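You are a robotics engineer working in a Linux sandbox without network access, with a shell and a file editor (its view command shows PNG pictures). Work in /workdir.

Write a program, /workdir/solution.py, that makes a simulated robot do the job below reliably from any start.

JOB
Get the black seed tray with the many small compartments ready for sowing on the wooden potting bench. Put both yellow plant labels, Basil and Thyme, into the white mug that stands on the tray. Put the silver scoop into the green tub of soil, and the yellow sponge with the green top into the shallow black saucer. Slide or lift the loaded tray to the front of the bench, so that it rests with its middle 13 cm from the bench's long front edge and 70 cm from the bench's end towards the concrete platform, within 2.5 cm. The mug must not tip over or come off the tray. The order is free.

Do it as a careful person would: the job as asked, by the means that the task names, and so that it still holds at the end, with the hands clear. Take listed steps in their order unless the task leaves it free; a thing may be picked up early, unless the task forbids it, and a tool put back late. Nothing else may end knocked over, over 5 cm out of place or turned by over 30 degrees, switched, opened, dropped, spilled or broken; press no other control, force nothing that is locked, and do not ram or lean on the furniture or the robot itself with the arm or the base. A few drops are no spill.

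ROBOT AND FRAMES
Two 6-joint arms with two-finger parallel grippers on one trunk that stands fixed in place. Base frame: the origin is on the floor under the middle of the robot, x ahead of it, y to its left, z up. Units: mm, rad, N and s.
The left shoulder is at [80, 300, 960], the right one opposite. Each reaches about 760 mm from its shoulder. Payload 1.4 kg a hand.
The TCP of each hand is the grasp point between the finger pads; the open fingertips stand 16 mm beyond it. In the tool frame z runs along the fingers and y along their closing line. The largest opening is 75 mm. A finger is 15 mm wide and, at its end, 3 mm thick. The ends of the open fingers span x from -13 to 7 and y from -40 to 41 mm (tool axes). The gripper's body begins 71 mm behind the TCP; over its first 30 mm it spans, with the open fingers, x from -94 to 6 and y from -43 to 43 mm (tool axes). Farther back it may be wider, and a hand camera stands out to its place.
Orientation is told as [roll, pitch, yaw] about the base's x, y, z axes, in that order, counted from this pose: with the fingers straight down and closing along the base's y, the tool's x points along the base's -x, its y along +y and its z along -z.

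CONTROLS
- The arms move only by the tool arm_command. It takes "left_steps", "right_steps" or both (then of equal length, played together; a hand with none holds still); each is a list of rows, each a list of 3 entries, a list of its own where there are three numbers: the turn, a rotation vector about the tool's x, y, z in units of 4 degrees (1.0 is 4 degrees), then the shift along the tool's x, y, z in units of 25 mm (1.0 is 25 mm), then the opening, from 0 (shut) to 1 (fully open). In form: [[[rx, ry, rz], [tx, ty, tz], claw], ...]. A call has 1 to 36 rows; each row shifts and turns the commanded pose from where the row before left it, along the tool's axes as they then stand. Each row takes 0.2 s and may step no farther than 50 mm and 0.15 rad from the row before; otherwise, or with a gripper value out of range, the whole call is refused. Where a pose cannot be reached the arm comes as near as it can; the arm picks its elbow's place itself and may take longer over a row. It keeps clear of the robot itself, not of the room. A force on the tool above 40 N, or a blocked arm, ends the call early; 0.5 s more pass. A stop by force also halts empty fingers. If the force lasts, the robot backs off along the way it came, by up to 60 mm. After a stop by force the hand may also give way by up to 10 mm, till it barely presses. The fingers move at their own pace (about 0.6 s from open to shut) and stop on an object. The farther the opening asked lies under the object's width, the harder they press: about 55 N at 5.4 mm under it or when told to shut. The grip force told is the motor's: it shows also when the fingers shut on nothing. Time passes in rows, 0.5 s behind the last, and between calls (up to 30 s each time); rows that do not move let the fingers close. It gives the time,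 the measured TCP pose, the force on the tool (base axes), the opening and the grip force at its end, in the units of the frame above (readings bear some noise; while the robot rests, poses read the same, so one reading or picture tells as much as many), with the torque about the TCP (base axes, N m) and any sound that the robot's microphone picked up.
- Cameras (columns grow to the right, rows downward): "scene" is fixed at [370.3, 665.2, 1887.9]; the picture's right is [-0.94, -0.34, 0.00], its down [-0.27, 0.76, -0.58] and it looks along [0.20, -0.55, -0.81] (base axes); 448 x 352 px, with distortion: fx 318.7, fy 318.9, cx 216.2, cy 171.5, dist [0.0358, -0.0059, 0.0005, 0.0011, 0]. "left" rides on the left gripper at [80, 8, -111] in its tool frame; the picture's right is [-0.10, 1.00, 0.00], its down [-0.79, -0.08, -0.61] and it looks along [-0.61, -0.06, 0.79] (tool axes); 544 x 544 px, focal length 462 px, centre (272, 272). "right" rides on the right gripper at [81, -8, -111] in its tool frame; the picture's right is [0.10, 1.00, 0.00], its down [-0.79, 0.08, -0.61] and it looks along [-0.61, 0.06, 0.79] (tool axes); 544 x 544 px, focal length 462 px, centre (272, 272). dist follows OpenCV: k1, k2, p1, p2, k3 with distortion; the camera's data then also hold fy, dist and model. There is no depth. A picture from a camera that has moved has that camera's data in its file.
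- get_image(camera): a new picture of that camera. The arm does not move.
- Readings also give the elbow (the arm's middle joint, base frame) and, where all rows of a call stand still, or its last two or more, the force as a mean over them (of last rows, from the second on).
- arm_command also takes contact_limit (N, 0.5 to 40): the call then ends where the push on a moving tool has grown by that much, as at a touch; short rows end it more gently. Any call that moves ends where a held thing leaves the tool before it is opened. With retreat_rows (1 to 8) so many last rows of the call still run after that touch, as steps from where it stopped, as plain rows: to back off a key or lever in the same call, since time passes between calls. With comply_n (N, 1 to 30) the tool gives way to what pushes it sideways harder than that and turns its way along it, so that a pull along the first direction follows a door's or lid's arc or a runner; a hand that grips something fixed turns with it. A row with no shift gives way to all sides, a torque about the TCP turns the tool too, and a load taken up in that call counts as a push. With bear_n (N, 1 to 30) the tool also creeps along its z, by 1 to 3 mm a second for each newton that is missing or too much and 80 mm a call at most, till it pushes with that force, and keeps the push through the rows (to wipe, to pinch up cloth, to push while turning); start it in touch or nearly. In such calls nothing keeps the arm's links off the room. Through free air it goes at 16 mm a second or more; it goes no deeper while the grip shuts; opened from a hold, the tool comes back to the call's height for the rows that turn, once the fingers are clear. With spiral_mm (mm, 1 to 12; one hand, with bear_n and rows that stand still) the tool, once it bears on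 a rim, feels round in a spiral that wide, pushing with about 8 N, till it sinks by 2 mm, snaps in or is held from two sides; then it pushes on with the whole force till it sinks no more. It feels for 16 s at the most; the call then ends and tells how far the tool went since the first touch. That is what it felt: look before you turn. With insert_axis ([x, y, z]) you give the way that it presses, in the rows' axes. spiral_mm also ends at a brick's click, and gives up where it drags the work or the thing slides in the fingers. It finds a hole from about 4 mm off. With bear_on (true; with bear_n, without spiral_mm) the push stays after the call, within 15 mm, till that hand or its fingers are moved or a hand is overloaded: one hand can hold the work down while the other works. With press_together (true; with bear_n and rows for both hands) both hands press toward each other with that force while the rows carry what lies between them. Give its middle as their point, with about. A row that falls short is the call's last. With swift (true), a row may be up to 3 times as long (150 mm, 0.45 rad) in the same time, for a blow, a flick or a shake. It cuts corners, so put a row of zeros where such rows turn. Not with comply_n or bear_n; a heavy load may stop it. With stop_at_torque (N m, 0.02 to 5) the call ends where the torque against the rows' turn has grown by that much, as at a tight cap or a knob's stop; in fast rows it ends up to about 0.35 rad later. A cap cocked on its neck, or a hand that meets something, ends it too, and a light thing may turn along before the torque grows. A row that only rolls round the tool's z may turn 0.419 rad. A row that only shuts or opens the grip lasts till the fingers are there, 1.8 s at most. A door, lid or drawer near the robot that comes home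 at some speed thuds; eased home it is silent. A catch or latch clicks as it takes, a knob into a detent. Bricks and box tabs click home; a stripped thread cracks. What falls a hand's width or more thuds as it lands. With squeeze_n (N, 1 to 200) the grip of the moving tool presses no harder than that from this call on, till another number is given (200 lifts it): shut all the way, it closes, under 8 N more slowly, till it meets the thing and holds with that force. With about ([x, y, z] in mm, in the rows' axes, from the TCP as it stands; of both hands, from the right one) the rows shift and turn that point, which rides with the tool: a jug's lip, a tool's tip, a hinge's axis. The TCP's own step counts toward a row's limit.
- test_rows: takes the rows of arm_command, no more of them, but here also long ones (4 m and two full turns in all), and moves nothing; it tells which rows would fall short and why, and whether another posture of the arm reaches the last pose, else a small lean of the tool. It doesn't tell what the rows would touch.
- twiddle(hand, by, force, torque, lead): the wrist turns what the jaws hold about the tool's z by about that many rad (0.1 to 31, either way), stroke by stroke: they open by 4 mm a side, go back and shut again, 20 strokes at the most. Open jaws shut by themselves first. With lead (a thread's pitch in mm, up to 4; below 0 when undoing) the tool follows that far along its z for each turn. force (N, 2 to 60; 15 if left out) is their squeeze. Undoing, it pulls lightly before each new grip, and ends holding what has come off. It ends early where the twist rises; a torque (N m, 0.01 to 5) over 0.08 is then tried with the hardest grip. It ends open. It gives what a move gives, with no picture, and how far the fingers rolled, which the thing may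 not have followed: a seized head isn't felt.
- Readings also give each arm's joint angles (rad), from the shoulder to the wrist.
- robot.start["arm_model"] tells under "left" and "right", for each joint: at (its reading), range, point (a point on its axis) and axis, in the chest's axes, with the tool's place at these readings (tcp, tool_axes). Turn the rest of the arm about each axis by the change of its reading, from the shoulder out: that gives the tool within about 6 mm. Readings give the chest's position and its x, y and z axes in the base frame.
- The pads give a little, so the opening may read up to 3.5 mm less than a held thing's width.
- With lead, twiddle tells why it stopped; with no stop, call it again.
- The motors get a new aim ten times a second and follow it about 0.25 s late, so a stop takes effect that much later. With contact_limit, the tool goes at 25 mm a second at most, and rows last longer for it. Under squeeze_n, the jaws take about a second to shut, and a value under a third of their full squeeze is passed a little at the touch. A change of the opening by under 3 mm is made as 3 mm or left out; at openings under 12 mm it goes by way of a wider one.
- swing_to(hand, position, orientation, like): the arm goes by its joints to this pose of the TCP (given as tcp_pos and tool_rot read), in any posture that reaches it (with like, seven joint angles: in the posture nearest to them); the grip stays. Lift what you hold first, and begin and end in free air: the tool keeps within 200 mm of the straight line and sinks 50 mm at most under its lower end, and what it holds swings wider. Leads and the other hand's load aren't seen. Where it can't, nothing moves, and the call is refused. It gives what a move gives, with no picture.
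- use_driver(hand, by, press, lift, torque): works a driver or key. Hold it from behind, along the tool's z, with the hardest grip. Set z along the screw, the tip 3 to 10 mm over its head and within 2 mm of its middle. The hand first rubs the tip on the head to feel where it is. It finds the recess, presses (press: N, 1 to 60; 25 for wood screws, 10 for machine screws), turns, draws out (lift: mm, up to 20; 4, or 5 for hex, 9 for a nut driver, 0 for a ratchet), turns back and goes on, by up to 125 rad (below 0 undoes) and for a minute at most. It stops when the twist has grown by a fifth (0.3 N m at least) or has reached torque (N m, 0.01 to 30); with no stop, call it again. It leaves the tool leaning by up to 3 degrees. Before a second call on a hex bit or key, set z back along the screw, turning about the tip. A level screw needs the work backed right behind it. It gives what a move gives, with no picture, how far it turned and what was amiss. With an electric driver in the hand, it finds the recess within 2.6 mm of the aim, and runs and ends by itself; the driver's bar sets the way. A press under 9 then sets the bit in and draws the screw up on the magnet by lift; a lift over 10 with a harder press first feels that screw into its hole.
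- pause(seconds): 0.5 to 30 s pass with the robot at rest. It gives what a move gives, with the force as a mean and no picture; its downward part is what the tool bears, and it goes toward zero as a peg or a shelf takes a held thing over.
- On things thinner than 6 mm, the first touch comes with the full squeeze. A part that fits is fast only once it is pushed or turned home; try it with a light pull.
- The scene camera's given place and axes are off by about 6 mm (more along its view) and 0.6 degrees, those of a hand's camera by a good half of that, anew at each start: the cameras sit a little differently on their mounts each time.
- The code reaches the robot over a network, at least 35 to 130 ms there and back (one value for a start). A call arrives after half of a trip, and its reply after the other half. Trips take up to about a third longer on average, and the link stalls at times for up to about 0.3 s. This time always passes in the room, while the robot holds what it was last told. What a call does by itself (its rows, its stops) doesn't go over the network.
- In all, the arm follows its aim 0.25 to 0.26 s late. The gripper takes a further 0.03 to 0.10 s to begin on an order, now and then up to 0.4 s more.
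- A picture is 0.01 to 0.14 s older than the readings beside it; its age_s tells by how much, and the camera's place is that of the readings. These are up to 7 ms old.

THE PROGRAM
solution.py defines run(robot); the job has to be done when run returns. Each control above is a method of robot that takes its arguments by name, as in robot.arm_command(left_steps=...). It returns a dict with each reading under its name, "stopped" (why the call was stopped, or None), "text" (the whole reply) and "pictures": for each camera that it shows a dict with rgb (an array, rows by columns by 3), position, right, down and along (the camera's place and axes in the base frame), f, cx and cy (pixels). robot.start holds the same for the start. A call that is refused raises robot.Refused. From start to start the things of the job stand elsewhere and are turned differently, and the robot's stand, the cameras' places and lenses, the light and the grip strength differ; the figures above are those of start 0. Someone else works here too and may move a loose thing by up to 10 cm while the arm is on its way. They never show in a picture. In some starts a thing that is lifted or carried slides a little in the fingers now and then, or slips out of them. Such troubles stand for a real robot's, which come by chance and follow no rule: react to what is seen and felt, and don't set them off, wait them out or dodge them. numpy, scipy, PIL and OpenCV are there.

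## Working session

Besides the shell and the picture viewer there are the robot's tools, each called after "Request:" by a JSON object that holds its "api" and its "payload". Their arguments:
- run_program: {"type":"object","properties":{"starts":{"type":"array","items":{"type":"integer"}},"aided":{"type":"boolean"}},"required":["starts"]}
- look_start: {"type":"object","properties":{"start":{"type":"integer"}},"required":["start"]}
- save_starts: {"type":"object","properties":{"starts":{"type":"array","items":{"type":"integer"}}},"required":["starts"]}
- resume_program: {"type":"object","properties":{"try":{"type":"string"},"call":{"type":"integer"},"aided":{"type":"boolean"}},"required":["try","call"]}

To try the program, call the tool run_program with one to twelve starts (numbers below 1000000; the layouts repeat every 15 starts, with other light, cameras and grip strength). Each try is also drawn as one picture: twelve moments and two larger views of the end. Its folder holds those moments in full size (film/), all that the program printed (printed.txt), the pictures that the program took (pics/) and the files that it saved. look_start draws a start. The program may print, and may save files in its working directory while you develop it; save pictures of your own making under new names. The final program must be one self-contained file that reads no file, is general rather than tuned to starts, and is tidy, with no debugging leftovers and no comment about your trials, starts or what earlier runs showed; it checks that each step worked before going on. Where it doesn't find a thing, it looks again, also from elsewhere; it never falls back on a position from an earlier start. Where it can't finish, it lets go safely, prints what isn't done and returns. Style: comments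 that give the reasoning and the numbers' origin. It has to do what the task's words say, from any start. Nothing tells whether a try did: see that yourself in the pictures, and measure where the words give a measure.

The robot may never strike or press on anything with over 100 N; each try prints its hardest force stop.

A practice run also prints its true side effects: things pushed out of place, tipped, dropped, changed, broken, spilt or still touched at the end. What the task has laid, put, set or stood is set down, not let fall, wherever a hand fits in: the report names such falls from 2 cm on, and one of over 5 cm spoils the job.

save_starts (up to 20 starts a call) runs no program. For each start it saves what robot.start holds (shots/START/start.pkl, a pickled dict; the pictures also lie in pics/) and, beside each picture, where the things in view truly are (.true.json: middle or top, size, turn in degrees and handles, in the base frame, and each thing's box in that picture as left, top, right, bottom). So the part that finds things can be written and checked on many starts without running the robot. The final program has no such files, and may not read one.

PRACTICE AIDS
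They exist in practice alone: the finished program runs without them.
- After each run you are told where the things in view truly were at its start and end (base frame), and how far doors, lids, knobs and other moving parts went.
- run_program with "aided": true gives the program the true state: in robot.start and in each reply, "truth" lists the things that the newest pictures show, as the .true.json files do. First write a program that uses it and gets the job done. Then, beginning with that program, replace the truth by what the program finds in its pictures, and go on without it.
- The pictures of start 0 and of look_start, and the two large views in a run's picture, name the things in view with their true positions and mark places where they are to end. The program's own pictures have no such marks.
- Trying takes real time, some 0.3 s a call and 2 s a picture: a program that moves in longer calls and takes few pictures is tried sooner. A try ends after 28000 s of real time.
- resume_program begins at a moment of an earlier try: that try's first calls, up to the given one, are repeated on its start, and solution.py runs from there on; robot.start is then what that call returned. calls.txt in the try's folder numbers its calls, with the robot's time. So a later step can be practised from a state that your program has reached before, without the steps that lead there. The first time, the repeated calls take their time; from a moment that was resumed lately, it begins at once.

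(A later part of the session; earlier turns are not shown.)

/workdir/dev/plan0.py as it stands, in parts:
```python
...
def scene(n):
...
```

```bash
cd /workdir/dev; cat src/b_survey.py
```

```text
# ---------------------------------------------------------------- pictures

def blur(image, sigma):
    return cv2.GaussianBlur(np.asarray(image, np.float32), (0, 0), sigma)


def ramp(value, low, high):
    """0 at low, 1 at high, straight between them."""
    return np.clip((value - low) / (high - low), 0, 1).astype(np.float32)


def disc(radius):
    return cv2.getStructuringElement(cv2.MORPH_ELLIPSE, (2 * radius + 1, 2 * radius + 1))


class Grid:
    """A level raster: columns run along x, rows along y."""

    def __init__(self, centre, half, step):
        half = np.broadcast_to(half, 2)
        self.origin, self.step = np.asarray(centre, float)[:2] - half, step
        self.size = tuple(int(n) for n in np.ceil(2 * half / step))

    def points(self, z):
        column, row = np.meshgrid(np.arange(self.size[0]), np.arange(self.size[1]))
        xy = self.to_world(np.stack([column, row], -1))
        return np.dstack([xy, np.full(column.shape, float(z))])

    def to_world(self, cell):
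        return self.origin + np.asarray(cell) * self.step

    def to_cell(self, xy):
        return (np.asarray(xy)[..., :2] - self.origin) / self.step


class Camera:
    """A pinhole at c, with axes R (columns: right, down, along)."""

    def __init__(self, c, R, f, centre):
        self.c, self.R, self.f, self.centre = c, R, f, centre

    def project(self, points):
        """Pixels of points; those beside or behind the camera land far outside the picture."""
        local = (np.asarray(points, float) - self.c) @ self.R
        depth = np.maximum(local[..., 2:], np.abs(local[..., :2]).max(-1, keepdims=True) / 4 + 1e-3)
        return local[..., :2] / depth * self.f + self.centre

    def rays(self, pixels):
        """Directions in the camera's axes."""
        xy = (np.asarray(pixels, float) - self.centre) / self.f
        return np.concatenate([xy, np.ones_like(xy[..., :1])], -1)

    def on_level(self, pixels, z):
        d = self.rays(pixels) @ self.R.T
        return self.c + d * ((z - self.c[2]) / np.minimum(d[..., 2:], -1e-3))

    def sample(self, image, points):
        """An image of this view, read at an array (rows x columns) of points; 0 outside."""
        pixels = self.project(points).astype(np.float32)
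        return cv2.remap(image, pixels[..., 0], pixels[..., 1], cv2.INTER_LINEAR)


# ---------------------------------------------------------------- locating the hands on the wood grain

# The hand cameras' axes in the tool frame and the pixels near which the open fingertips show,
# from the robot's description. TIP is the point of a finger that stands highest in the picture.
MOUNT_AXES = {side: Rotation.from_matrix([[0.098 * s, -0.787, -0.610], [0.995, 0.077 * s, 0.060 * s],
                                          [0.0, -0.612, 0.790]]).as_matrix()
              for side, s in (("left", -1), ("right", 1))}
MOUNT_PLACE = {"left": np.array([80.3, 7.8, -111.1]), "right": np.array([80.3, -7.8, -111.1])}
TIP = np.array([7.0, 38.75, 12.0])
# Outline of what an open gripper hides, as seen by the right camera; the left one's is its mirror.
GRIPPER_OUTLINE = np.array([(0, 320), (95, 250), (132, 178), (166, 178), (168, 270), (150, 412),
                            (280, 420), (282, 475), (372, 482), (370, 250), (384, 198), (418, 198),
                            (460, 268), (544, 335), (544, 544), (0, 544)])


class View(Camera):
    """A hand camera's picture, with the arm's reading and the grain's features."""

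    def __init__(self, picture, side, reading, opening):
        axes = np.array([picture["right"], picture["down"], picture["along"]], float).T
        super().__init__(np.array(picture["position"], float), axes, picture["f"],
                         np.array([picture["cx"], picture["cy"]]) - 0.5)      # pixel centres are whole
        self.rgb = np.asarray(picture["rgb"])
        self.side, self.reading, self.opening = side, reading, opening
        self.located = False
        hidden = np.zeros(self.rgb.shape[:2], np.uint8)
        for closed in (0.0, 0.5, 1.0):       # the fingers move inward by 1.65 px for each mm shut
            outline = GRIPPER_OUTLINE.astype(float)
            inward = np.where(outline[:, 0] < 290, 1, -1) * (outline[:, 0] % 544 > 0)
            outline[:, 0] += inward * closed * (75 - opening) * 1.65
            cv2.fillPoly(hidden, [outline.astype(np.int32)], 1)
        self.free = 1 - (hidden if side == "right" else hidden[:, ::-1])

    def sort_colours(self):
        """How much each pixel (0 to 255) is of each colour. Exposure and tint vary even within
        a picture, so most colours are judged against the wood round about."""
        r, g, b = blur(self.rgb, 0.8).transpose(2, 0, 1)
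        pixels = np.dstack(np.meshgrid(np.arange(544), np.arange(544)))
        seed = (self.free > 0) & (self.on_level(pixels, BENCH_Z)[..., 0] > 430)
        seed &= (r > g - 3) & (g < b + 62) & (r > 0.55 * np.percentile(r, 97))

        def round_about(value, where, usual):
            small = cv2.resize(np.dstack([value * where, where]).astype(np.float32), (68, 68),
                               interpolation=cv2.INTER_AREA)
            usual = small.sum((0, 1)) + np.float32([usual, 1])
            field = cv2.resize(blur(small, 5) + 0.02 * usual / usual[1], (544, 544))
            return field[..., 0] / field[..., 1]

        tinted = seed & (r > b + 18)
        washed_out = seed & (g > 248)        # in the lamp's glare the wood is all but white
        light, chroma = r / round_about(r, tinted, 200), (r - b) / round_about(r - b, tinted, 65)
        green = ramp((g - np.maximum(r, b)) / (g + 15), 0.04, 0.11)
        blue = ramp((b - np.maximum(r, g)) / (b + 15), 0.08, 0.18)
        yellow = ramp(g - b - round_about(g - b, tinted | washed_out, 35), 13, 31) * (1 - green)
        plain = (1 - green) * (1 - blue) * (1 - yellow)
        black = plain * ramp(light, 0.85, 0.65) * ramp(chroma, 0.45, 0.28)
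        silver = plain * ramp(light, 0.45, 0.6) * ramp(chroma / np.minimum(light, 1), 0.75, 0.5)
        wood = plain * ramp(light, 0.4, 0.5) * ramp(chroma, 0.25, 0.42)
        # The mug's rim is a thin dark line that is bluer than what lies on either side.
        ridge = cv2.morphologyEx(np.log((b + 12) / (np.maximum(r, g) + 12)), cv2.MORPH_TOPHAT, disc(7))
        rim = ramp(ridge, 0.05, 0.3) * ramp(g / (cv2.dilate(g, disc(5)) + 1), 0.95, 0.8)
        # The tray's ribs are lighter than the cells between them.
        ribs = ramp(cv2.morphologyEx(np.log(g + 12), cv2.MORPH_TOPHAT, disc(12)), 0.05, 0.4)
        shares = dict(green=green, blue=blue, yellow=yellow, black=black, silver=silver, wood=wood,
                      rim=rim, ribs=ribs * ramp(light, 1.0, 0.8))
        self.likeness = {name: (255 * share * self.free).astype(np.uint8) for name, share in shares.items()}

    def find_grain(self, front):
        """SIFT features of the wood, taken from above so that they match across viewpoints.
        Wood that shows before x = front may be the bench's apron or shelf, and is left out."""
        self.pixels, self.descriptors = np.zeros((0, 2)), None
        wood = (self.likeness["wood"] > 127).astype(np.float32)
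        wood = cv2.erode(cv2.morphologyEx(wood, cv2.MORPH_CLOSE, disc(3)) * self.free, disc(4))
        row, column = np.nonzero(wood[::8, ::8])
        ground = self.on_level(np.c_[column, row] * 8, BENCH_Z)
        ground = ground[self.resolves(ground) & (ground[:, 0] > front)]
        if len(ground) < 60:
            return
        low, high = ground.min(0)[:2] - 10, ground.max(0)[:2] + 10
        grid = Grid((low + high) / 2, (high - low) / 2, 0.7)
        points = grid.points(BENCH_Z)
        mask = (self.sample(wood, points) > 0.99) & self.resolves(points) & (points[..., 0] > front)
        mask = mask.astype(np.float32)
        grey = self.sample(np.log(self.rgb[..., 1:].mean(2, dtype=np.float32) + 10), points)

        def smooth(image, sigma):
            return blur(image * mask, sigma) / (blur(mask, sigma) + 1e-6)

        detail = (smooth(grey, 1) - smooth(grey, 8)) * mask
        detail /= np.sqrt(smooth(detail ** 2, 16) + 1e-5)
        image = np.clip(128 + 40 * detail, 0, 255).astype(np.uint8)
        sift = cv2.SIFT_create(3000, contrastThreshold=0.02)
        found = sift.detect(image, cv2.erode(mask, disc(3)).astype(np.uint8))
        keys = list({key.pt: key for key in found}.values())
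        for key in keys:
            key.angle = 0.0          # all pictures are turned alike, so the features need not be
        if keys:
            keys, self.descriptors = sift.compute(image, keys)
            xy = grid.to_world([key.pt for key in keys])
            self.pixels = self.project(np.c_[xy, np.full(len(xy), BENCH_Z)])

    def resolves(self, points):
        """Whether the grain shows there: a pixel is at most 2.2 mm long on the bench."""
        squared = ((points - self.c) ** 2).sum(-1)
        return squared < 2.2 * self.f * max(self.c[2] - BENCH_Z, 1)


class Survey:
    """Finds the true poses of all hand pictures together, and with them each arm's errors.

    Two pictures of the same grain must agree on the bench's plane, and each pose must agree with
    its reading plus a smooth error, which is linear in the terms of error_terms()."""

    # Expected sizes: joint offsets, turns of the hand alone (rad), shifts (mm), sag with reach.
    TERM_SIZE = np.r_[[0.012] * 6, [0.02, 0.06, 0.06, 0.06], [0.01] * 3, [5.0] * 9, [0.01] * 3]
    POSE_NOISE = np.r_[[1.2] * 3, [0.004] * 3]       # play in the joints, mm and rad
    PIXEL_NOISE = 1.0

    def __init__(self):
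        self.views, self.pairs = [], []
        self.mount = dict(MOUNT_PLACE)
        self.front = 500.0               # till the bench's front edge is known
        self.anchors = []
        self.error = {side: np.zeros(len(self.TERM_SIZE)) for side in SWIVEL}

    @staticmethod
    def error_terms(side, p, R):
        """Columns: shift and turn of the tool for a unit of each source of error."""
        points, axes, _ = skeleton(side, joints(side, p, R)[0])
        twist = np.hstack([np.cross(axes, p - points), axes]).T
        link = np.array([axes[4], axes[3], np.cross(axes[4], axes[3])]).T
        turns = np.hstack([axes[[0, 3, 4, 5]].T, R])
        shifts = np.hstack([np.eye(3), link, R])
        load = np.linalg.norm((points[-1] + p)[:2] / 2 - points[1:4, :2], axis=1) / 400
        return np.hstack([twist, np.vstack([0 * turns, turns]), np.vstack([shifts, 0 * shifts]),
                          twist[:, 1:4] * load])

    def to_true(self, side, p, R):
        e = self.error_terms(side, p, R) @ self.error[side]
        return p + e[:3], rot(e[3:]) @ R

    def to_reading(self, side, p, R):
        guess = p, R
        for _ in range(3):
            e = self.error_terms(side, *guess) @ self.error[side]
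            guess = p - e[:3], rot(-e[3:]) @ R
        return guess

    def tool_of(self, view):
        R = view.R @ MOUNT_AXES[view.side].T
        return view.c - R @ self.mount[view.side], R

    def add(self, view):
        p, R = self.to_true(view.side, *view.reading)
        view.c, view.R = p + R @ self.mount[view.side], R @ MOUNT_AXES[view.side]
        view.terms = self.error_terms(view.side, *view.reading)
        view.sort_colours()
        view.find_grain(self.front)
        if len(view.pixels) >= 30:
            ground = view.on_level(view.pixels, BENCH_Z)
            shared = [(other.sample(other.free, ground[None])[0] * other.resolves(ground)).sum()
                      if len(other.pixels) >= 30 else 0 for other in self.views]
            for index in np.argsort(shared)[::-1][:5]:
                if shared[index] > 30:
                    self.match(view, ground, index)
        self.views.append(view)
        self.solve()
        while self.pairs:            # a pair that no poses can reconcile was matched wrongly
            misfit = [np.median(np.abs(self.transfer(self.views[i], self.views[j], *points)[1]))
                      for i, j, *points in self.pairs]
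            if max(misfit) < 0.55:
                break
            del self.pairs[int(np.argmax(misfit))]
            self.solve()

    def match(self, view, ground, index):
        other = self.views[index]
        theirs = other.on_level(other.pixels, BENCH_Z)
        near = cdist(ground, theirs) < 70                       # 6 degrees twice over, at 300 mm
        found = cv2.BFMatcher().knnMatch(view.descriptors, other.descriptors, 2, near.astype(np.uint8))
        pairs = np.array([(best[0].queryIdx, best[0].trainIdx) for best in found
                          if len(best) == 2 and best[0].distance < 0.8 * best[1].distance], int)
        if len(pairs) < 18:
            return
        inliers = cv2.findHomography(ground[pairs[:, 0], :2], theirs[pairs[:, 1], :2], cv2.RANSAC, 1.2)[1]
        pairs = pairs[inliers[:, 0] > 0]
        if len(pairs) >= 18:
            pairs = pairs[np.linspace(0, len(pairs) - 1, min(len(pairs), 80)).astype(int)]
            self.pairs.append((len(self.views), index, view.rays(view.pixels[pairs[:, 0]]),
                               other.pixels[pairs[:, 1]]))
            view.located = other.located = True

    def solve(self):
        """Gauss-Newton over six numbers for each picture and the errors of both arms."""
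        count, terms = 6 * len(self.views), len(self.TERM_SIZE)
        slots = {side: count + terms * k + np.arange(terms) for k, side in enumerate(SWIVEL)}
        for _ in range(12):
            H, g = np.zeros((count + 2 * terms,) * 2), np.zeros(count + 2 * terms)

            def fold_in(columns, J, residual):
                H[np.ix_(columns, columns)] += J.T @ J
                g[columns] += J.T @ residual

            for side in SWIVEL:
                fold_in(slots[side], np.diag(1 / self.TERM_SIZE), self.error[side] / self.TERM_SIZE)
            for k, view in enumerate(self.views):
                p, R = self.tool_of(view)
                residual = np.r_[p - view.reading[0], rot_vector(R @ view.reading[1].T)]
                residual = (residual - view.terms @ self.error[view.side]) / self.POSE_NOISE
                J = np.hstack([np.eye(6), -view.terms])
                J[:3, 3:6] = -skew(p - view.c)
                trust = (1 + (residual ** 2).mean() / 4) ** -0.5
                fold_in(np.r_[6 * k:6 * k + 6, slots[view.side]],
                        trust * J / self.POSE_NOISE[:, None], trust * residual)
            for k, place in enumerate(self.anchors):
                fold_in(np.r_[6 * k:6 * k + 2], np.eye(2), self.views[k].c[:2] - place)
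            for i, j, rays, pixels in self.pairs:
                fold_in(np.r_[6 * i:6 * i + 6, 6 * j:6 * j + 6],
                        *self.transfer(self.views[i], self.views[j], rays, pixels))
            step = -np.linalg.solve(H, g)
            for view, change in zip(self.views, step[:count].reshape(-1, 6)):
                view.c, view.R = view.c + change[:3], rot(change[3:]) @ view.R
            for side in SWIVEL:
                self.error[side] = self.error[side] + step[slots[side]]
            if np.abs(step[:count]).max() < 0.05:
                break

    def transfer(self, a, b, rays, pixels):
        """Jacobian and residual of grain points carried from picture a over the bench into b."""
        d = rays @ a.R.T
        lever = d * ((BENCH_Z - a.c[2]) / d[:, 2:])
        seen = a.c + lever - b.c
        local = seen @ b.R
        xy = local[:, :2] / local[:, 2:]
        residual = xy * b.f + b.centre - pixels
        to_pixel = np.concatenate([np.broadcast_to(np.eye(2), (len(d), 2, 2)), -xy[:, :, None]], 2)
        to_pixel = to_pixel @ b.R.T * (b.f / local[:, 2])[:, None, None]
        on_plane = to_pixel @ (np.eye(3) - (d / d[:, 2:])[:, :, None] * UP)
        J = np.concatenate([on_plane, -on_plane @ skew(lever), -to_pixel, to_pixel @ skew(seen)], 2)
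        # A far pixel of a spreads over several near ones of b; stray matches are weighed down.
        noise = self.PIXEL_NOISE * np.maximum(1, np.linalg.norm(lever, axis=1) / local[:, 2])
        weight = 1 / np.sqrt(noise ** 2 + (residual ** 2).sum(1))
        return (J * weight[:, None, None]).reshape(-1, 12), (residual * weight[:, None]).ravel()

    def anchor(self):
        """Keeps the frame from drifting along the bench as more pictures come in."""
        self.anchors = [view.c[:2].copy() for view in self.views]

    def calibrate_mount(self, side):
        """The camera sits some mm off its given place; the open fingertips show by how much."""
        views = [view for view in self.views if view.side == side and view.opening > 74]
        brightest = np.max([view.rgb[..., 0] for view in views], 0).astype(np.float32)
        rays = []
        for sign in (-1, 1):
            local = (TIP * [1, sign, 1] - MOUNT_PLACE[side]) @ MOUNT_AXES[side]
            u, v = (local[:2] / local[2] * views[0].f + views[0].centre).astype(int)
            window = brightest[v - 35:v + 45, u - 35:u + 35]
            finger = window < (np.median(window[:10]) + np.percentile(window[-15:], 15)) / 2
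            _, labels, stats, _ = cv2.connectedComponentsWithStats(finger.astype(np.uint8))
            row, column = np.nonzero(labels == 1 + np.argmax(stats[1:, cv2.CC_STAT_AREA]))
            pixel = [u - 35 + column[row < row.min() + 6].mean(), v - 35 + row.min()]
            rays.append(MOUNT_AXES[side] @ views[0].rays(pixel))
        depths = np.linalg.lstsq(np.c_[-rays[0], rays[1]], [0, 2 * TIP[1], 0], rcond=None)[0]
        place = TIP * [1, 0, 1] - (depths[0] * rays[0] + depths[1] * rays[1]) / 2
        if np.linalg.norm(place - MOUNT_PLACE[side]) < 14:      # four times the usual error
            self.mount[side] = place
            self.solve()
```

```bash
cd /workdir/dev; cat src/e_find.py; cat dbg.py exp.py plan0.py plan1.py build.py
```

```text
# ---------------------------------------------------------------- finding things

def silhouette(view, things):
    mask = np.zeros(view.free.shape, np.uint8)
    for thing in things:
        for body in thing.bodies():
            hull = cv2.convexHull(np.round(view.project(body) * 16).astype(np.int32))
            if thing.colour == "rim":
                cv2.polylines(mask, [hull], True, 1, 3, shift=4)
            else:
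                cv2.fillConvexPoly(mask, hull, 1, shift=4)
    return mask


def evidence(view, kind):
    """For each pixel, 1 if it speaks for this kind of thing, down to -1 if against it."""
    like = {name: share.astype(np.float32) / 255 for name, share in view.likeness.items()}
    if kind is Mug:
        return like["rim"]
    if kind is Label:                # close over the lettering
        return 2 * cv2.morphologyEx(like["yellow"], cv2.MORPH_CLOSE, disc(2)) - view.free
    if kind in (Tray, Saucer):       # their glints, and what is in or over them, say little
        return like["black"] - like["wood"] - 0.2 * (like["silver"] + like["green"] + like["yellow"])
    if kind is Tub:
        return like["green"] - like["wood"] - 0.2 * (like["silver"] + like["black"])
    return 2 * like[kind.colour] - view.free


def seen_share(view, thing):
    """How much of a thing's outline lies in the free part of a picture."""
    return float(view.sample(view.free, np.vstack(thing.bodies())[None]).mean())


def best_views(views, thing, count=5):
    def worth(view):
        return seen_share(view, thing) / np.linalg.norm(view.c - at(thing.xy, thing.z)) * (0.2 + view.located)
    return [view for view in sorted(views, key=worth, reverse=True)[:count] if seen_share(view, thing) > 0.15]


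def climb(score, start, steps, finest):
    """Maximises a score by steps along each coordinate, halving them down to a share finest."""
    best, value, scale = np.array(start, float), score(np.array(start, float)), 1.0
    while scale >= finest:
        before = value
        for k in np.nonzero(steps)[0]:
            for sign in (1, -1):
                trial = best.copy()
                trial[k] += sign * scale * steps[k]
                if (result := score(trial)) > value:
                    best, value = trial, result
                    break
        if value == before:
            scale /= 2
    return best, value


def fit(things, views, step=4.0):
    """Shifts and turns things of one kind till they cover the most evidence; gives that too."""
    kind, z = type(things[0]), things[0].z
    poses, value = np.ravel([thing.pose for thing in things]), 0.0
    steps = np.tile([step, step, step if kind.period else 0], len(things))

    def placed(poses):
        return [kind(pose, z) for pose in poses.reshape(-1, 3)]

    def covered(poses):
        return sum(cv2.sumElems(cv2.copyTo(image, silhouette(view, placed(poses))))[0]
                   for view, image in zip(views, images))

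    def on_lines(poses):
        points = kind(poses, z).to_world(kind.lines[1])[None]
        return sum(view.sample(image, points).sum() for view, image in zip(views, images))

    if kind is not Mug:
        images = [evidence(view, kind) for view in views]
        poses, value = climb(covered, poses, steps, 0.06)
    for sigma in (8, 4, 2) if kind.lines else ():
        images = [blur(view.likeness[kind.lines[0]], sigma) for view in views]
        poses, value = climb(on_lines, poses, steps * sigma / 8, 0.1)
    return placed(poses), value


def agreement(things, views):
    """1 if the things' colour fills their silhouettes and ends there, about 0 for a chance place."""
    inner, outer = [], []
    for view in views:
        image, mask = evidence(view, type(things[0])), silhouette(view, things)
        inner.append(image[(mask & view.free) > 0])
        outer.append(image[(cv2.dilate(mask, disc(12)) - cv2.dilate(mask, disc(3))) & view.free > 0])
    inner, outer = np.concatenate(inner + [[]]), np.concatenate(outer + [[]])
    if min(len(inner), len(outer)) < 150:
        return 0.0
    return float(inner.mean() - outer.mean()) / (1 if isinstance(things[0], Mug) else 2)


def candidates(kind, views, centre, half, z=None, count=4):
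    """The places where a kind's ground plan best matches all pictures laid over each other."""
    sample = kind((0, 0, 0), z)
    points = np.vstack(sample.bodies())
    reach = np.linalg.norm(points[:, :2], axis=1).max() + 15
    step = 2.0 if kind in (Label, Mug) else 4.0
    grid = Grid(centre, np.add(half, reach), step)
    level = grid.points(points[:, 2].mean())
    total, weight = np.zeros(level.shape[:2], np.float32), np.full(level.shape[:2], 1e-3, np.float32)
    for view in views:
        sharp = np.minimum(1e3 * (view.c[2] - BENCH_Z) / np.linalg.norm(level - view.c, axis=2) ** 2, 4) ** 2
        total += view.sample(blur(evidence(view, kind), 1.5), level) * sharp
        weight += view.sample(view.free.astype(np.float32), level) * sharp
    fused = total / (weight + 0.3)
    patch = Grid((0, 0), step * (int(reach / step) + 0.5), step).points(sample.z) + [step / 2, step / 2, 0]
    found = []
    for yaw in np.arange(0, kind.period or 1, 8):
        gap = kind((0, 0, yaw), z).outside(patch, flat=True)
        if kind is Mug:
            gap = np.abs(np.linalg.norm(patch[..., :2], axis=2) - 43) - 3
        inside, ring = gap < 0, (gap > 2) & (gap < 14)
        match = cv2.filter2D(fused, -1, inside / inside.sum() - 0.5 * ring / ring.sum(),
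                             borderType=cv2.BORDER_CONSTANT)
        for row, column in np.argwhere((match == cv2.dilate(match, disc(4))) & (match > 0.6 * match.max())):
            found.append((match[row, column], kind((*grid.to_world((column, row)), yaw), z)))
    chosen = []
    for _, thing in sorted(found, key=lambda item: -item[0]):
        if all(np.linalg.norm(thing.xy - other.xy) > 12
               or abs(wrap(thing.yaw - other.yaw, kind.period or 1)) > 20 for other in chosen):
            chosen.append(thing)
        if len(chosen) == count:
            break
    return chosen


def find(kind, views, centre, half, z=None):
    """The best match of a kind within half of centre, and its agreement."""
    best = None, 0.0
    for guess in candidates(kind, views, centre, half, z, 3):
        some = best_views(views, guess)
        things = fit([guess], some)[0]
        if (quality := agreement(things, some)) > best[1]:
            best = things[0], quality
    return best


def find_labels(views, centre, half, count):
    """One label, or two that may lie across each other, and their agreement."""
    guesses = candidates(Label, views, centre, half, count=3 if count == 1 else 30)
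    if not guesses:
        return [], 0.0
    groups = []
    for first in guesses[:4]:
        some = best_views(views, first, 4)
        images = [evidence(view, Label) for view in some]
        masks = {id(guess): [silhouette(view, [guess]) for view in some] for guess in guesses}

        def added(other):
            return sum(image[theirs > mine].sum() for image, theirs, mine
                       in zip(images, masks[id(other)], masks[id(first)]))

        partners = sorted((other for other in guesses if other is not first), key=added, reverse=True)
        groups += [[first]] if count == 1 else [[first, other] for other in partners[:2]]
    some = list({id(view): view for group in groups[:1] for label in group
                 for view in best_views(views, label, 3)}.values())
    labels = max((fit(group, some, 2.0) for group in groups), key=lambda result: result[1], default=[[]])[0]
    return labels, min((agreement(labels, best_views(views, label, 3)) for label in labels), default=0.0)


def find_corner(views):
    """The bench's front corner at the robot's left, as a flat pose whose yaw points to the back.

    Along an edge the light board meets the dark below it: at the board's top, or, where a camera
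    looks at that side of it, at its underside."""
    grid = Grid((600, 100), (250, 750), 2.0)
    points, steps = grid.points(BENCH_Z), []
    for axis, inward in ((0, 1), (1, -1)):
        total, seen = 0, 1.0
        for view in views:
            level = points - BOARD * UP * (inward * (points[..., axis:axis + 1] - view.c[axis]) > 0)
            free = cv2.erode(view.sample(view.free, level) * view.resolves(level), disc(3))
            light = blur(np.log(view.sample(blur(view.rgb[..., 0], 0.8), level) + 12), 1)
            total = total + np.clip(inward * np.gradient(light, axis=1 - axis), -0.08, 0.08) * free
            seen = seen + free
        steps.append((total / seen).astype(np.float32))

    def line_scores(image, points):
        cells = grid.to_cell(points).astype(np.float32)
        return cv2.remap(image, cells[..., 0], cells[..., 1], cv2.INTER_LINEAR).sum(1)

    best = -np.inf, None
    depths, widths = np.arange(370.0, 600), np.arange(430.0, 820)
    for yaw in np.arange(-12, 12.1, 0.25):
        back, left = heading(yaw), heading(yaw + 90)
        front = line_scores(steps[0], depths[:, None, None] * back + np.arange(-600, 600, 4)[:, None] * left)
        along = depths[front.argmax()] + np.arange(0, 300, 4)
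        end = line_scores(steps[1], widths[:, None, None] * left + along[:, None] * back)
        if front.max() + end.max() > best[0]:
            corner = depths[front.argmax()] * back + widths[end.argmax()] * left
            best = front.max() + end.max(), at(corner, yaw), min(front.max() / 300, end.max() / 75)
    return best[1:]


def edge_shown(label, other, views):
    """How plainly a label's edge shows where it crosses the other: only the upper one's does."""
    points = Grid(label.xy, 60, 0.5).points(label.z + 3)
    gap = label.outside(points, flat=True)
    edge = points[(np.abs(gap) < 0.25) & (other.outside(points, flat=True) < -2)]
    if len(edge) < 10:
        return 0.0
    normal = np.stack([label.outside(edge + step, flat=True) - label.outside(edge - step, flat=True)
                       for step in np.eye(3) / 2], -1)
    across = edge[:, None] + normal[:, None] * np.arange(-2.5, 2.6, 0.5)[:, None]
    contrasts = []
    for view in views:
        seen = view.sample(view.free, across).min(1) > 0
        if seen.mean() > 0.5:
            profile = view.sample(blur(view.rgb, 0.5).sum(2), across[seen])
            profile = cv2.blur(profile, (1, 7))
            contrasts.append(np.percentile(profile[:, :5].max(1) - profile[:, 3:].min(1), 35))
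    return float(np.mean(contrasts)) if contrasts else 0.0
import pickle, os, time
np.set_printoptions(suppress=True, linewidth=200, precision=1)
class Spy:
    def __init__(s, robot):
        s.r = robot; s.start = robot.start; s.log = [('start', {}, robot.start)]; s.Refused = robot.Refused; s.truth = {}
        s.note(robot.start)
    def note(s, r):
        if r.get('truth'):
            t = r['truth']; t = t['things'] if isinstance(t, dict) else t
            d = {}
            for x in t: d.setdefault(x['name'], []).append(x)
            s.truth.update(d)
    def __getattr__(s, name):
        f = getattr(s.r, name)
        def call(**kw):
            r = f(**kw); s.log.append((name, kw, r)); s.note(r); return r
        return call
    def save(s): pickle.dump(s.log, open('log.pkl', 'wb'))
def state(h, tag=''):
    r = h.reply; p, R = h.pose(); s = h.side
    print(tag, 't', r['time_s'], 'true', p, 'read-aim', h.reading()[0] - h.aim[0], np.degrees(rot_vector(h.reading()[1] @ h.aim[1].T)), 'roll %.1f' % np.degrees(np.arcsin(R[2, 1])), 'F', r[s + '_contact_force'], 'open', r[s + '_opening'], r[s + '_grip_force'], r['stopped'], [v for k, v in r.items() if 'reach' in k or 'sound' in k])
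def jmove(h, p, R):
    q0, _ = joints(h.side, *h.aim); q1, sl = joints(h.side, *h.to_reading(np.array(p, float), R))
    if sl < 0: print('UNREACHABLE', p, sl); return False
    n = int(np.abs(q1 - q0).max() / 0.05) + 1
    path = []; last = h.aim
    for k in range(1, n + 1):
        x = skeleton(h.side, q0 + (q1 - q0) * k / n)[2]; path += straight(last, x, 35); last = x
    h.follow(path, 1); return True
def labels(spy): return [(x['centre'], x['yaw'], x['tilt'], x['foot_top_z']) for x in spy.truth['plant label']]
def note(*a): print(*[round(x,2) if isinstance(x,float) else x for x in a])
def check(job, tag, label):
    spy = job.left.robot
    if not spy.truth: return
    m = np.array(spy.truth['enamel mug'][0]['centre'], float) - [16, 0, 0]
    print(' ', tag, 'mug', m, 'truth', [(np.array(x['centre']) - m, x.get('tilt'), x.get('foot_top_z')) for x in spy.truth['plant label']], 'believed', None if label is None else label[0] - at(job.things[Mug].xy, 970))
def start(robot):
    job = Job(robot)
    for h in (job.right, job.left):
        h.move(shifted(h.pose(), 105 * UP), step=25); job.park(h)
    job.survey_bench()
    return job
def run(robot):
    spy = Spy(robot)
    try: main(spy)
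    finally: spy.save()
def main(robot):
    job = start(robot)
    job.put_label(); job.put_label()
    job.park(job.left); job.park(job.right)
from t10 import *
import itertools
class FH(Hand):
    def __init__(s,side,S): s.side=side; s.survey=S; s.bias=np.zeros(3); s.load=np.zeros((0,4))
def scene(n):
    import os
    if os.path.exists(f'T{n}.pkl'): return pickle.load(open(f'T{n}.pkl','rb'))
    S=load(n); th={k:find(k,S.views,(600,0),(150,540))[0] for k in (Tray,Mug,Sponge,Saucer,Tub,Scoop,Brush)}
    L=find_labels(S.views,(560,-180),(130,200),2)[0]; vs=best_views(S.views,L[0],3)
    if edge_shown(L[0],L[1],vs)<edge_shown(L[1],L[0],vs): L=L[::-1]
    th['labels']=L; th['corner']=find_corner(S.views)[0]
    if n==21: th[Scoop]=find(Scoop,S.views,(500,300),(100,100))[0]
    S.views=[]; S.pairs=[]
    pickle.dump((S,th),open(f'T{n}.pkl','wb')); return S,th
if __name__=='__main__':
  for n in range(15,30):
    S,th=scene(n); h=FH('right',S); sp=th[Sponge]; obs=[th[k] for k in (Tray,Mug,Saucer,Brush)]
    ok=[]
    for flip,tilt,roll,mis,u in itertools.product((0,180),range(0,61,5),(0,-10,10,-20,20),(0,-10,10),(0,-15,-25)):
        R=turn(2,np.radians(sp.yaw+flip+mis))@turn(0,np.radians(roll))@attitude(0,tilt); p=at(sp.xy+u*heading(sp.yaw+flip)[:2],902)
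        sl=h.slack((p,R))
        if sl>0.08 and room((p,R),hand_balls(75),obs)>3: ok.append((abs(roll)+abs(mis)*1.5,tilt,roll,mis,u,sl))
    ok.sort(); c=ok[0][0] if ok else None
    d=sp.xy-[80,-300]; ds=th[Saucer].xy-[80,-300]
    tm=min([t for t in range(0,70,5) if h.slack((at(th[Saucer].xy-15*ds/np.linalg.norm(ds),908),attitude(bearing(ds),t)))>0.08],default=None)
    print(n,'r %.0f delta %.0f'%(np.linalg.norm(d),wrap(sp.yaw-bearing(d),180)),'cost',c,sorted({o[1:4] for o in ok if o[0]==c}),'saucer r %.0f'%np.linalg.norm(ds),tm)
from plan0 import *
import sol
sol.note=lambda *a:None
def job_of(n):
    S,th=scene(n); j=Job.__new__(Job); j.left=FH('left',S); j.right=FH('right',S); j.things={k:v for k,v in th.items() if not isinstance(k,str)}; j.labels=th['labels']; j.corner=th['corner']; j.in_mug=0; return j
def tilt_of(R): return np.degrees(np.arccos(-R[2,2]))
if __name__=='__main__':
  for n in map(int,sys.argv[1:]):
    j=job_of(n); out=[]
    for k in range(2):
        t=time.time(); p=j.plan_label()
        if p is None: out.append('NONE yaw %.0f'%j.labels[0].yaw)
        else:
            a,b=j.label_places(p[0],p[2]); out.append('yaw %.0f %s tilt %.0f -> %.0f z %.0f %.1fs'%(j.labels[0].yaw,'head' if p[2]<0 else 'stem',np.degrees(np.arcsin(p[0][1][0,2]))*(1 if p[2]<0 else -1),tilt_of(b[1]),b[0][2],time.time()-t))
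        j.labels=j.labels[1:]; j.in_mug+=1
    mug=j.things[Mug]; post=j.viewpoint(j.left, at(mug.xy, 1030), 370, 100, lambda pose: pose[0][1] > mug.xy[1] + 140)
    print(n,' | '.join(out),post and post[0])
import sys,glob,os
here=os.path.dirname(os.path.abspath(__file__))
src=''.join(open(f).read() for f in sorted(glob.glob(here+'/src/*.py')))
open(here+'/sol.py','w').write(src)
if len(sys.argv)>1:
    extra='' if sys.argv[1]=='final' else ''.join('\n\n'+open(here+'/'+f).read() for f in sys.argv[1:])
    open(here+'/../solution.py','w').write(src+extra)
```

View /workdir/start0/pics/000_scene.png

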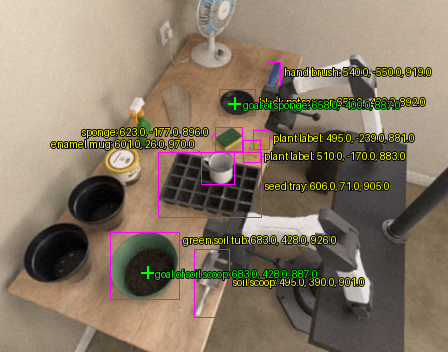

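```bash
cd /workdir/dev; cat o1.txt o2.txt; cat t6.py t9.py t10.py mont.py replay.py; python3 - <<'E'
from plan0 import *
for n in range(15,30):
    S,th=scene(n)
    print(n,'corner',th['corner'],'tray',th[Tray].pose,'mug',th[Mug].xy,'L',[l.pose for l in th['labels']],'sp',th[Sponge].pose,'sau',th[Saucer].xy)
E
```

```text
15 yaw 91 head tilt 20 -> 85 z 1028 0.0s | yaw 97 head tilt 0 -> 75 z 1029 0.0s [ 496.2  196.7 1177.6]
16 yaw 72 head tilt 25 -> 90 z 1032 0.2s | NONE yaw 90 [ 516.1  216.3 1177.6]
17 NONE yaw 90 | NONE yaw 90 [ 536.3  202.5 1177.6]
18 yaw 90 head tilt 20 -> 85 z 1028 0.0s | yaw 83 head tilt 5 -> 80 z 1028 0.0s [ 472.5  224.3 1177.6]
19 yaw 15 head tilt 15 -> 85 z 1031 0.0s | yaw 92 head tilt 30 -> 100 z 1027 0.1s [ 492.2  205.2 1177.6]
20 yaw 89 head tilt 20 -> 85 z 1028 0.0s | yaw 97 head tilt 10 -> 85 z 1034 0.0s [ 482.2  215.3 1177.6]
21 yaw 90 head tilt 15 -> 85 z 1031 0.0s | yaw 86 head tilt 0 -> 75 z 1029 0.0s [ 446.8   75.8 1172.7]
22 NONE yaw 94 | yaw 15 head tilt 15 -> 85 z 1031 0.0s [ 440.7   93.4 1172.7]
23 NONE yaw 90 | NONE yaw 91 [ 585.2  200.1 1154.3]
24 NONE yaw 94 | yaw 73 head tilt 25 -> 100 z 1030 0.1s [ 522.3  208.7 1177.6]
25 yaw 88 head tilt 20 -> 85 z 1028 0.0s | yaw 90 head tilt 15 -> 85 z 1031 0.0s [ 513.1  240.9 1177.6]
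26 yaw 93 head tilt 30 -> 90 z 1033 0.3s | NONE yaw 96 [ 485.9  212.8 1177.6]
27 yaw 91 head tilt 25 -> 90 z 1032 0.2s | yaw 235 stem tilt 25 -> 90 z 1029 0.2s [ 529.9  203.3 1177.6]
28 yaw 90 head tilt 25 -> 90 z 1027 0.1s | yaw 339 head tilt 15 -> 85 z 1031 0.0s [ 460.1  246.8 1177.6]
29 yaw 90 head tilt 15 -> 85 z 1031 0.0s | yaw 241 head tilt -5 -> 70 z 1031 0.0s [ 424.8  133.  1172.7]
from replay import *
import glob,json
def build(n):
    S=Survey(); tr={}
    path=glob.glob(f'../runs/00[78]_start{n}/log.pkl')[0]
    for cam,pic,last,truth in pictures(path):
        v=View(pic,cam,rd(last,cam),last[cam+'_opening']); S.add(v)
        if len(S.views)%11==0: S.calibrate_mount(cam)
    S.anchor()
    return S
def truth(n):
    t=json.load(open(f'../shots/{n%15}/pics/000_scene.true.json'))['things']; d={}
    for x in t: d.setdefault(x['name'],[]).append(x)
    return d
def load(n): return pickle.load(open(f'S{n}.pkl','rb'))
if __name__=='__main__':
  for n in range(15,30):
    t=time.time(); S=build(n)
    mis=[np.median(np.abs(S.transfer(S.views[i],S.views[j],*p)[1])) for i,j,*p in S.pairs]
    cross=[len(r) for i,j,r,_ in S.pairs if S.views[i].side!=S.views[j].side]
    res=np.array([np.r_[S.tool_of(v)[0]-S.to_true(v.side,*v.reading)[0],np.degrees(rot_vector(S.tool_of(v)[1]@S.to_true(v.side,*v.reading)[1].T))] for v in S.views])
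    print(n,'%.1fs'%(time.time()-t),len(S.pairs),'mis %.2f %.2f'%(np.median(mis),max(mis)),len(cross),sum(cross),np.abs(res).max(0),[i for i,v in enumerate(S.views) if not v.located],S.mount['left'],S.mount['right'])
    pickle.dump(S,open(f'S{n}.pkl','wb'))
from t6 import *
def true_pose(T,kind):
    if kind is Sponge:
        x=T['sponge'][0]; c=np.array(x['corners'])[:,:2]; e=[c[1]-c[0],c[2]-c[1]]; e=max(e,key=np.linalg.norm); return np.r_[x['centre'][:2],bearing(e)]
    nm={Saucer:'black pot saucer',Tub:'green soil tub',Scoop:'soil scoop',Tray:'seed tray',Mug:'enamel mug',Brush:'hand brush'}[kind]
    if nm not in T: return np.zeros(3)
    x=T[nm][0]; return np.r_[x['centre'][:2],x['yaw']]
if __name__=='__main__':
  for n in map(int,sys.argv[1:]):
    S=load(n); T=truth(n); out=[]
    for kind in (Tray,Mug,Sponge,Saucer,Tub,Scoop,Brush):
        t=time.time(); th,q=find(kind,S.views,(600,0),(150,620)); tp=true_pose(T,kind)
        d=th.pose-tp; d[2]=wrap(d[2],kind.period) if kind.period else 0
        out.append('%s %.0f %.0f %.0f q%.2f %.0fs'%(kind.name,*d,q,time.time()-t))
    print(n,' | '.join(out))
from t9 import *
def overlay(v,things,col=(255,0,0)):
    im=v.rgb.copy()
    for th in things:
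        m=silhouette(v,[th]); 
        if th.colour=='rim': 
            for u,w in v.project(th.bodies()[0]): cv2.circle(im,(int(round(u)),int(round(w))),1,col,-1)
            continue
        cs,_=cv2.findContours(m,cv2.RETR_LIST,cv2.CHAIN_APPROX_NONE); cv2.drawContours(im,cs,-1,col,1)
    return im
if __name__=='__main__':
    S=load(22); th=[find(k,S.views,(600,0),(150,500))[0] for k in (Tray,Mug,Sponge,Saucer,Tub,Scoop,Brush)]
    mont([overlay(S.views[i],th)[:400] for i in (0,1,3,6,12,17,19,20,21)],3,'a.png')
import sys,pickle,cv2,numpy as np
def mont(ims,cols,path,sz=None,labels=None):
    out=[]
    for i,im in enumerate(ims):
        im=np.ascontiguousarray(im)
        if im.ndim==2: im=np.dstack([im]*3)
        if sz: 
            k=sz/max(im.shape[:2]); im=cv2.resize(im,None,fx=k,fy=k,interpolation=cv2.INTER_AREA if k<1 else cv2.INTER_CUBIC)
        im=im.copy(); cv2.putText(im,str(labels[i] if labels else i),(5,20),0,0.7,(255,0,0),2); out.append(im)
    h=max(i.shape[0] for i in out); w=max(i.shape[1] for i in out)
    M=np.zeros((h*((len(out)+cols-1)//cols),w*cols,3),np.uint8)
    for i,im in enumerate(out): M[i//cols*h:i//cols*h+im.shape[0],i%cols*w:i%cols*w+im.shape[1]]=im
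    cv2.imwrite(path,M[...,::-1])
from sol import *
import pickle,time,sys
from mont import mont
np.set_printoptions(suppress=True,linewidth=200,precision=1)
def rd(r,side): return (np.array(r[side+'_tcp_pos']),Rotation.from_euler('xyz',r[side+'_tool_rot']).as_matrix()@FINGERS_DOWN)
def pictures(path):
    l=pickle.load(open(path,'rb')); last=l[0][2]
    for n,kw,r in l[1:]:
        if 'left_tcp_pos' in r: last=r
        if n=='get_image': yield kw['camera'],r['pictures'][kw['camera']],last,r.get('truth')
15 corner [446. 622.   0.] tray [599.4  72.4   5.9] mug [581.9  27.9] L [array([ 505.6, -169.3,   90.6]), array([ 490.4, -238.3,   96.9])] sp [ 617.6 -176.4   60. ] sau [ 651.5 -399.5]
16 corner [497.3 622.2   0.2] tray [629.5  97.9   6.5] mug [611.7  52.9] L [array([ 548. , -229.6,   71.8]), array([ 560.9, -165.9,   90. ])] sp [665.6 -93.4  29.5] sau [ 713.5 -420.8]
17 corner [445.6 617.9   0.5] tray [647.1  82.5 186.8] mug [630.4  38.2] L [array([ 511.6, -169.1,   89.9]), array([ 522.1, -228.4,   90.2])] sp [ 671.8 -161.7   35. ] sau [ 630.2 -346.8]
18 corner [449.7 615.   -0.2] tray [580.9 102.6   6.1] mug [563.8  58.4] L [array([ 506.9, -170.6,   90.4]), array([ 486.9, -259.5,   82.9])] sp [ 598.3 -130.9  106.5] sau [ 623.5 -351. ]
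19 corner [439.8 625.8   0.8] tray [597.4  82.1   6.8] mug [580.2  37.5] L [array([ 495.9, -215.9,   15.2]), array([ 509.7, -164.1,   91.5])] sp [ 645.1 -118.2  123. ] sau [ 630.5 -342.2]
20 corner [461.8 612.   -1. ] tray [591.4  92.9   5. ] mug [571.9  48.5] L [array([ 508.9, -177.1,   88.9]), array([ 501.4, -201.3,   96.8])] sp [ 604.6 -206.4   77.5] sau [ 623.5 -359. ]
21 corner [460.7 512.   -0.8] tray [586.6 -29.6   5.2] mug [567.5 -74.8] L [array([ 510.1, -278.8,   89.8]), array([ 475.1, -301.6,   86.4])] sp [ 691.8 -243.7   13.8] sau [ 624.5 -459. ]
22 corner [448.7 522.    0.2] tray [582.4  -8.9   6.5] mug [565.  -54.2] L [array([ 514.5, -267.9,   94. ]), array([ 495.9, -294. ,   14.8])] sp [ 680.1 -242.9   50.5] sau [ 630. -448.]
23 corner [444.9 622.9   0.8] tray [649.5  85.6   7. ] mug [695.3  26.7] L [array([ 514.1, -165.6,   90. ]), array([ 525. , -225.1,   90.6])] sp [ 653.6 -193.9    1.5] sau [ 634.  -343.5]
24 corner [510.7 610.2  -1. ] tray [634.5  89.4   4.8] mug [616.3  44.4] L [array([ 560.5, -178.6,   94. ]), array([ 539.9, -231.4,   73.2])] sp [ 703.3 -121.9  -11.8] sau [ 670.5 -360.5]
25 corner [440.8 668.2  -0.5] tray [634.5 126.5   6. ] mug [616.4  82.3] L [array([ 494.1, -122.4,   88.5]), array([ 504.4, -182.6,   89.8])] sp [ 634.1 -153.9   -1. ] sau [ 611.2 -303. ]
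26 corner [436.9 620.8   0.8] tray [592.8  90.3   6.8] mug [575.4  45.9] L [array([ 509. , -169.3,   92.9]), array([ 516.4, -200.9,   96.5])] sp [ 689.1 -127.9   11. ] sau [ 627.2 -347.2]
27 corner [438.6 619.9   0.5] tray [640.1  83.5   6.6] mug [623.3  38.7] L [array([ 505.6, -168.5,   91.1]), array([ 546.7, -161.1,  235.4])] sp [ 670.3 -188.4  177.5] sau [ 624.2 -346.5]
28 corner [451.8 663.1  -0.5] tray [577.  129.4   5.6] mug [557.8  84.7] L [array([ 505.2, -125.1,   89.5]), array([ 488.5, -148.8,  339.4])] sp [635.3 -99.4  40. ] sau [ 620.8 -306.8]
29 corner [437.5 574.9   0.2] tray [574.4  38.    6.9] mug [557.7  -7.1] L [array([ 501.4, -216.1,   90. ]), array([ 522.2, -251.9,  241.4])] sp [ 655.1 -189.9  156. ] sau [ 658.8 -410.8]
```

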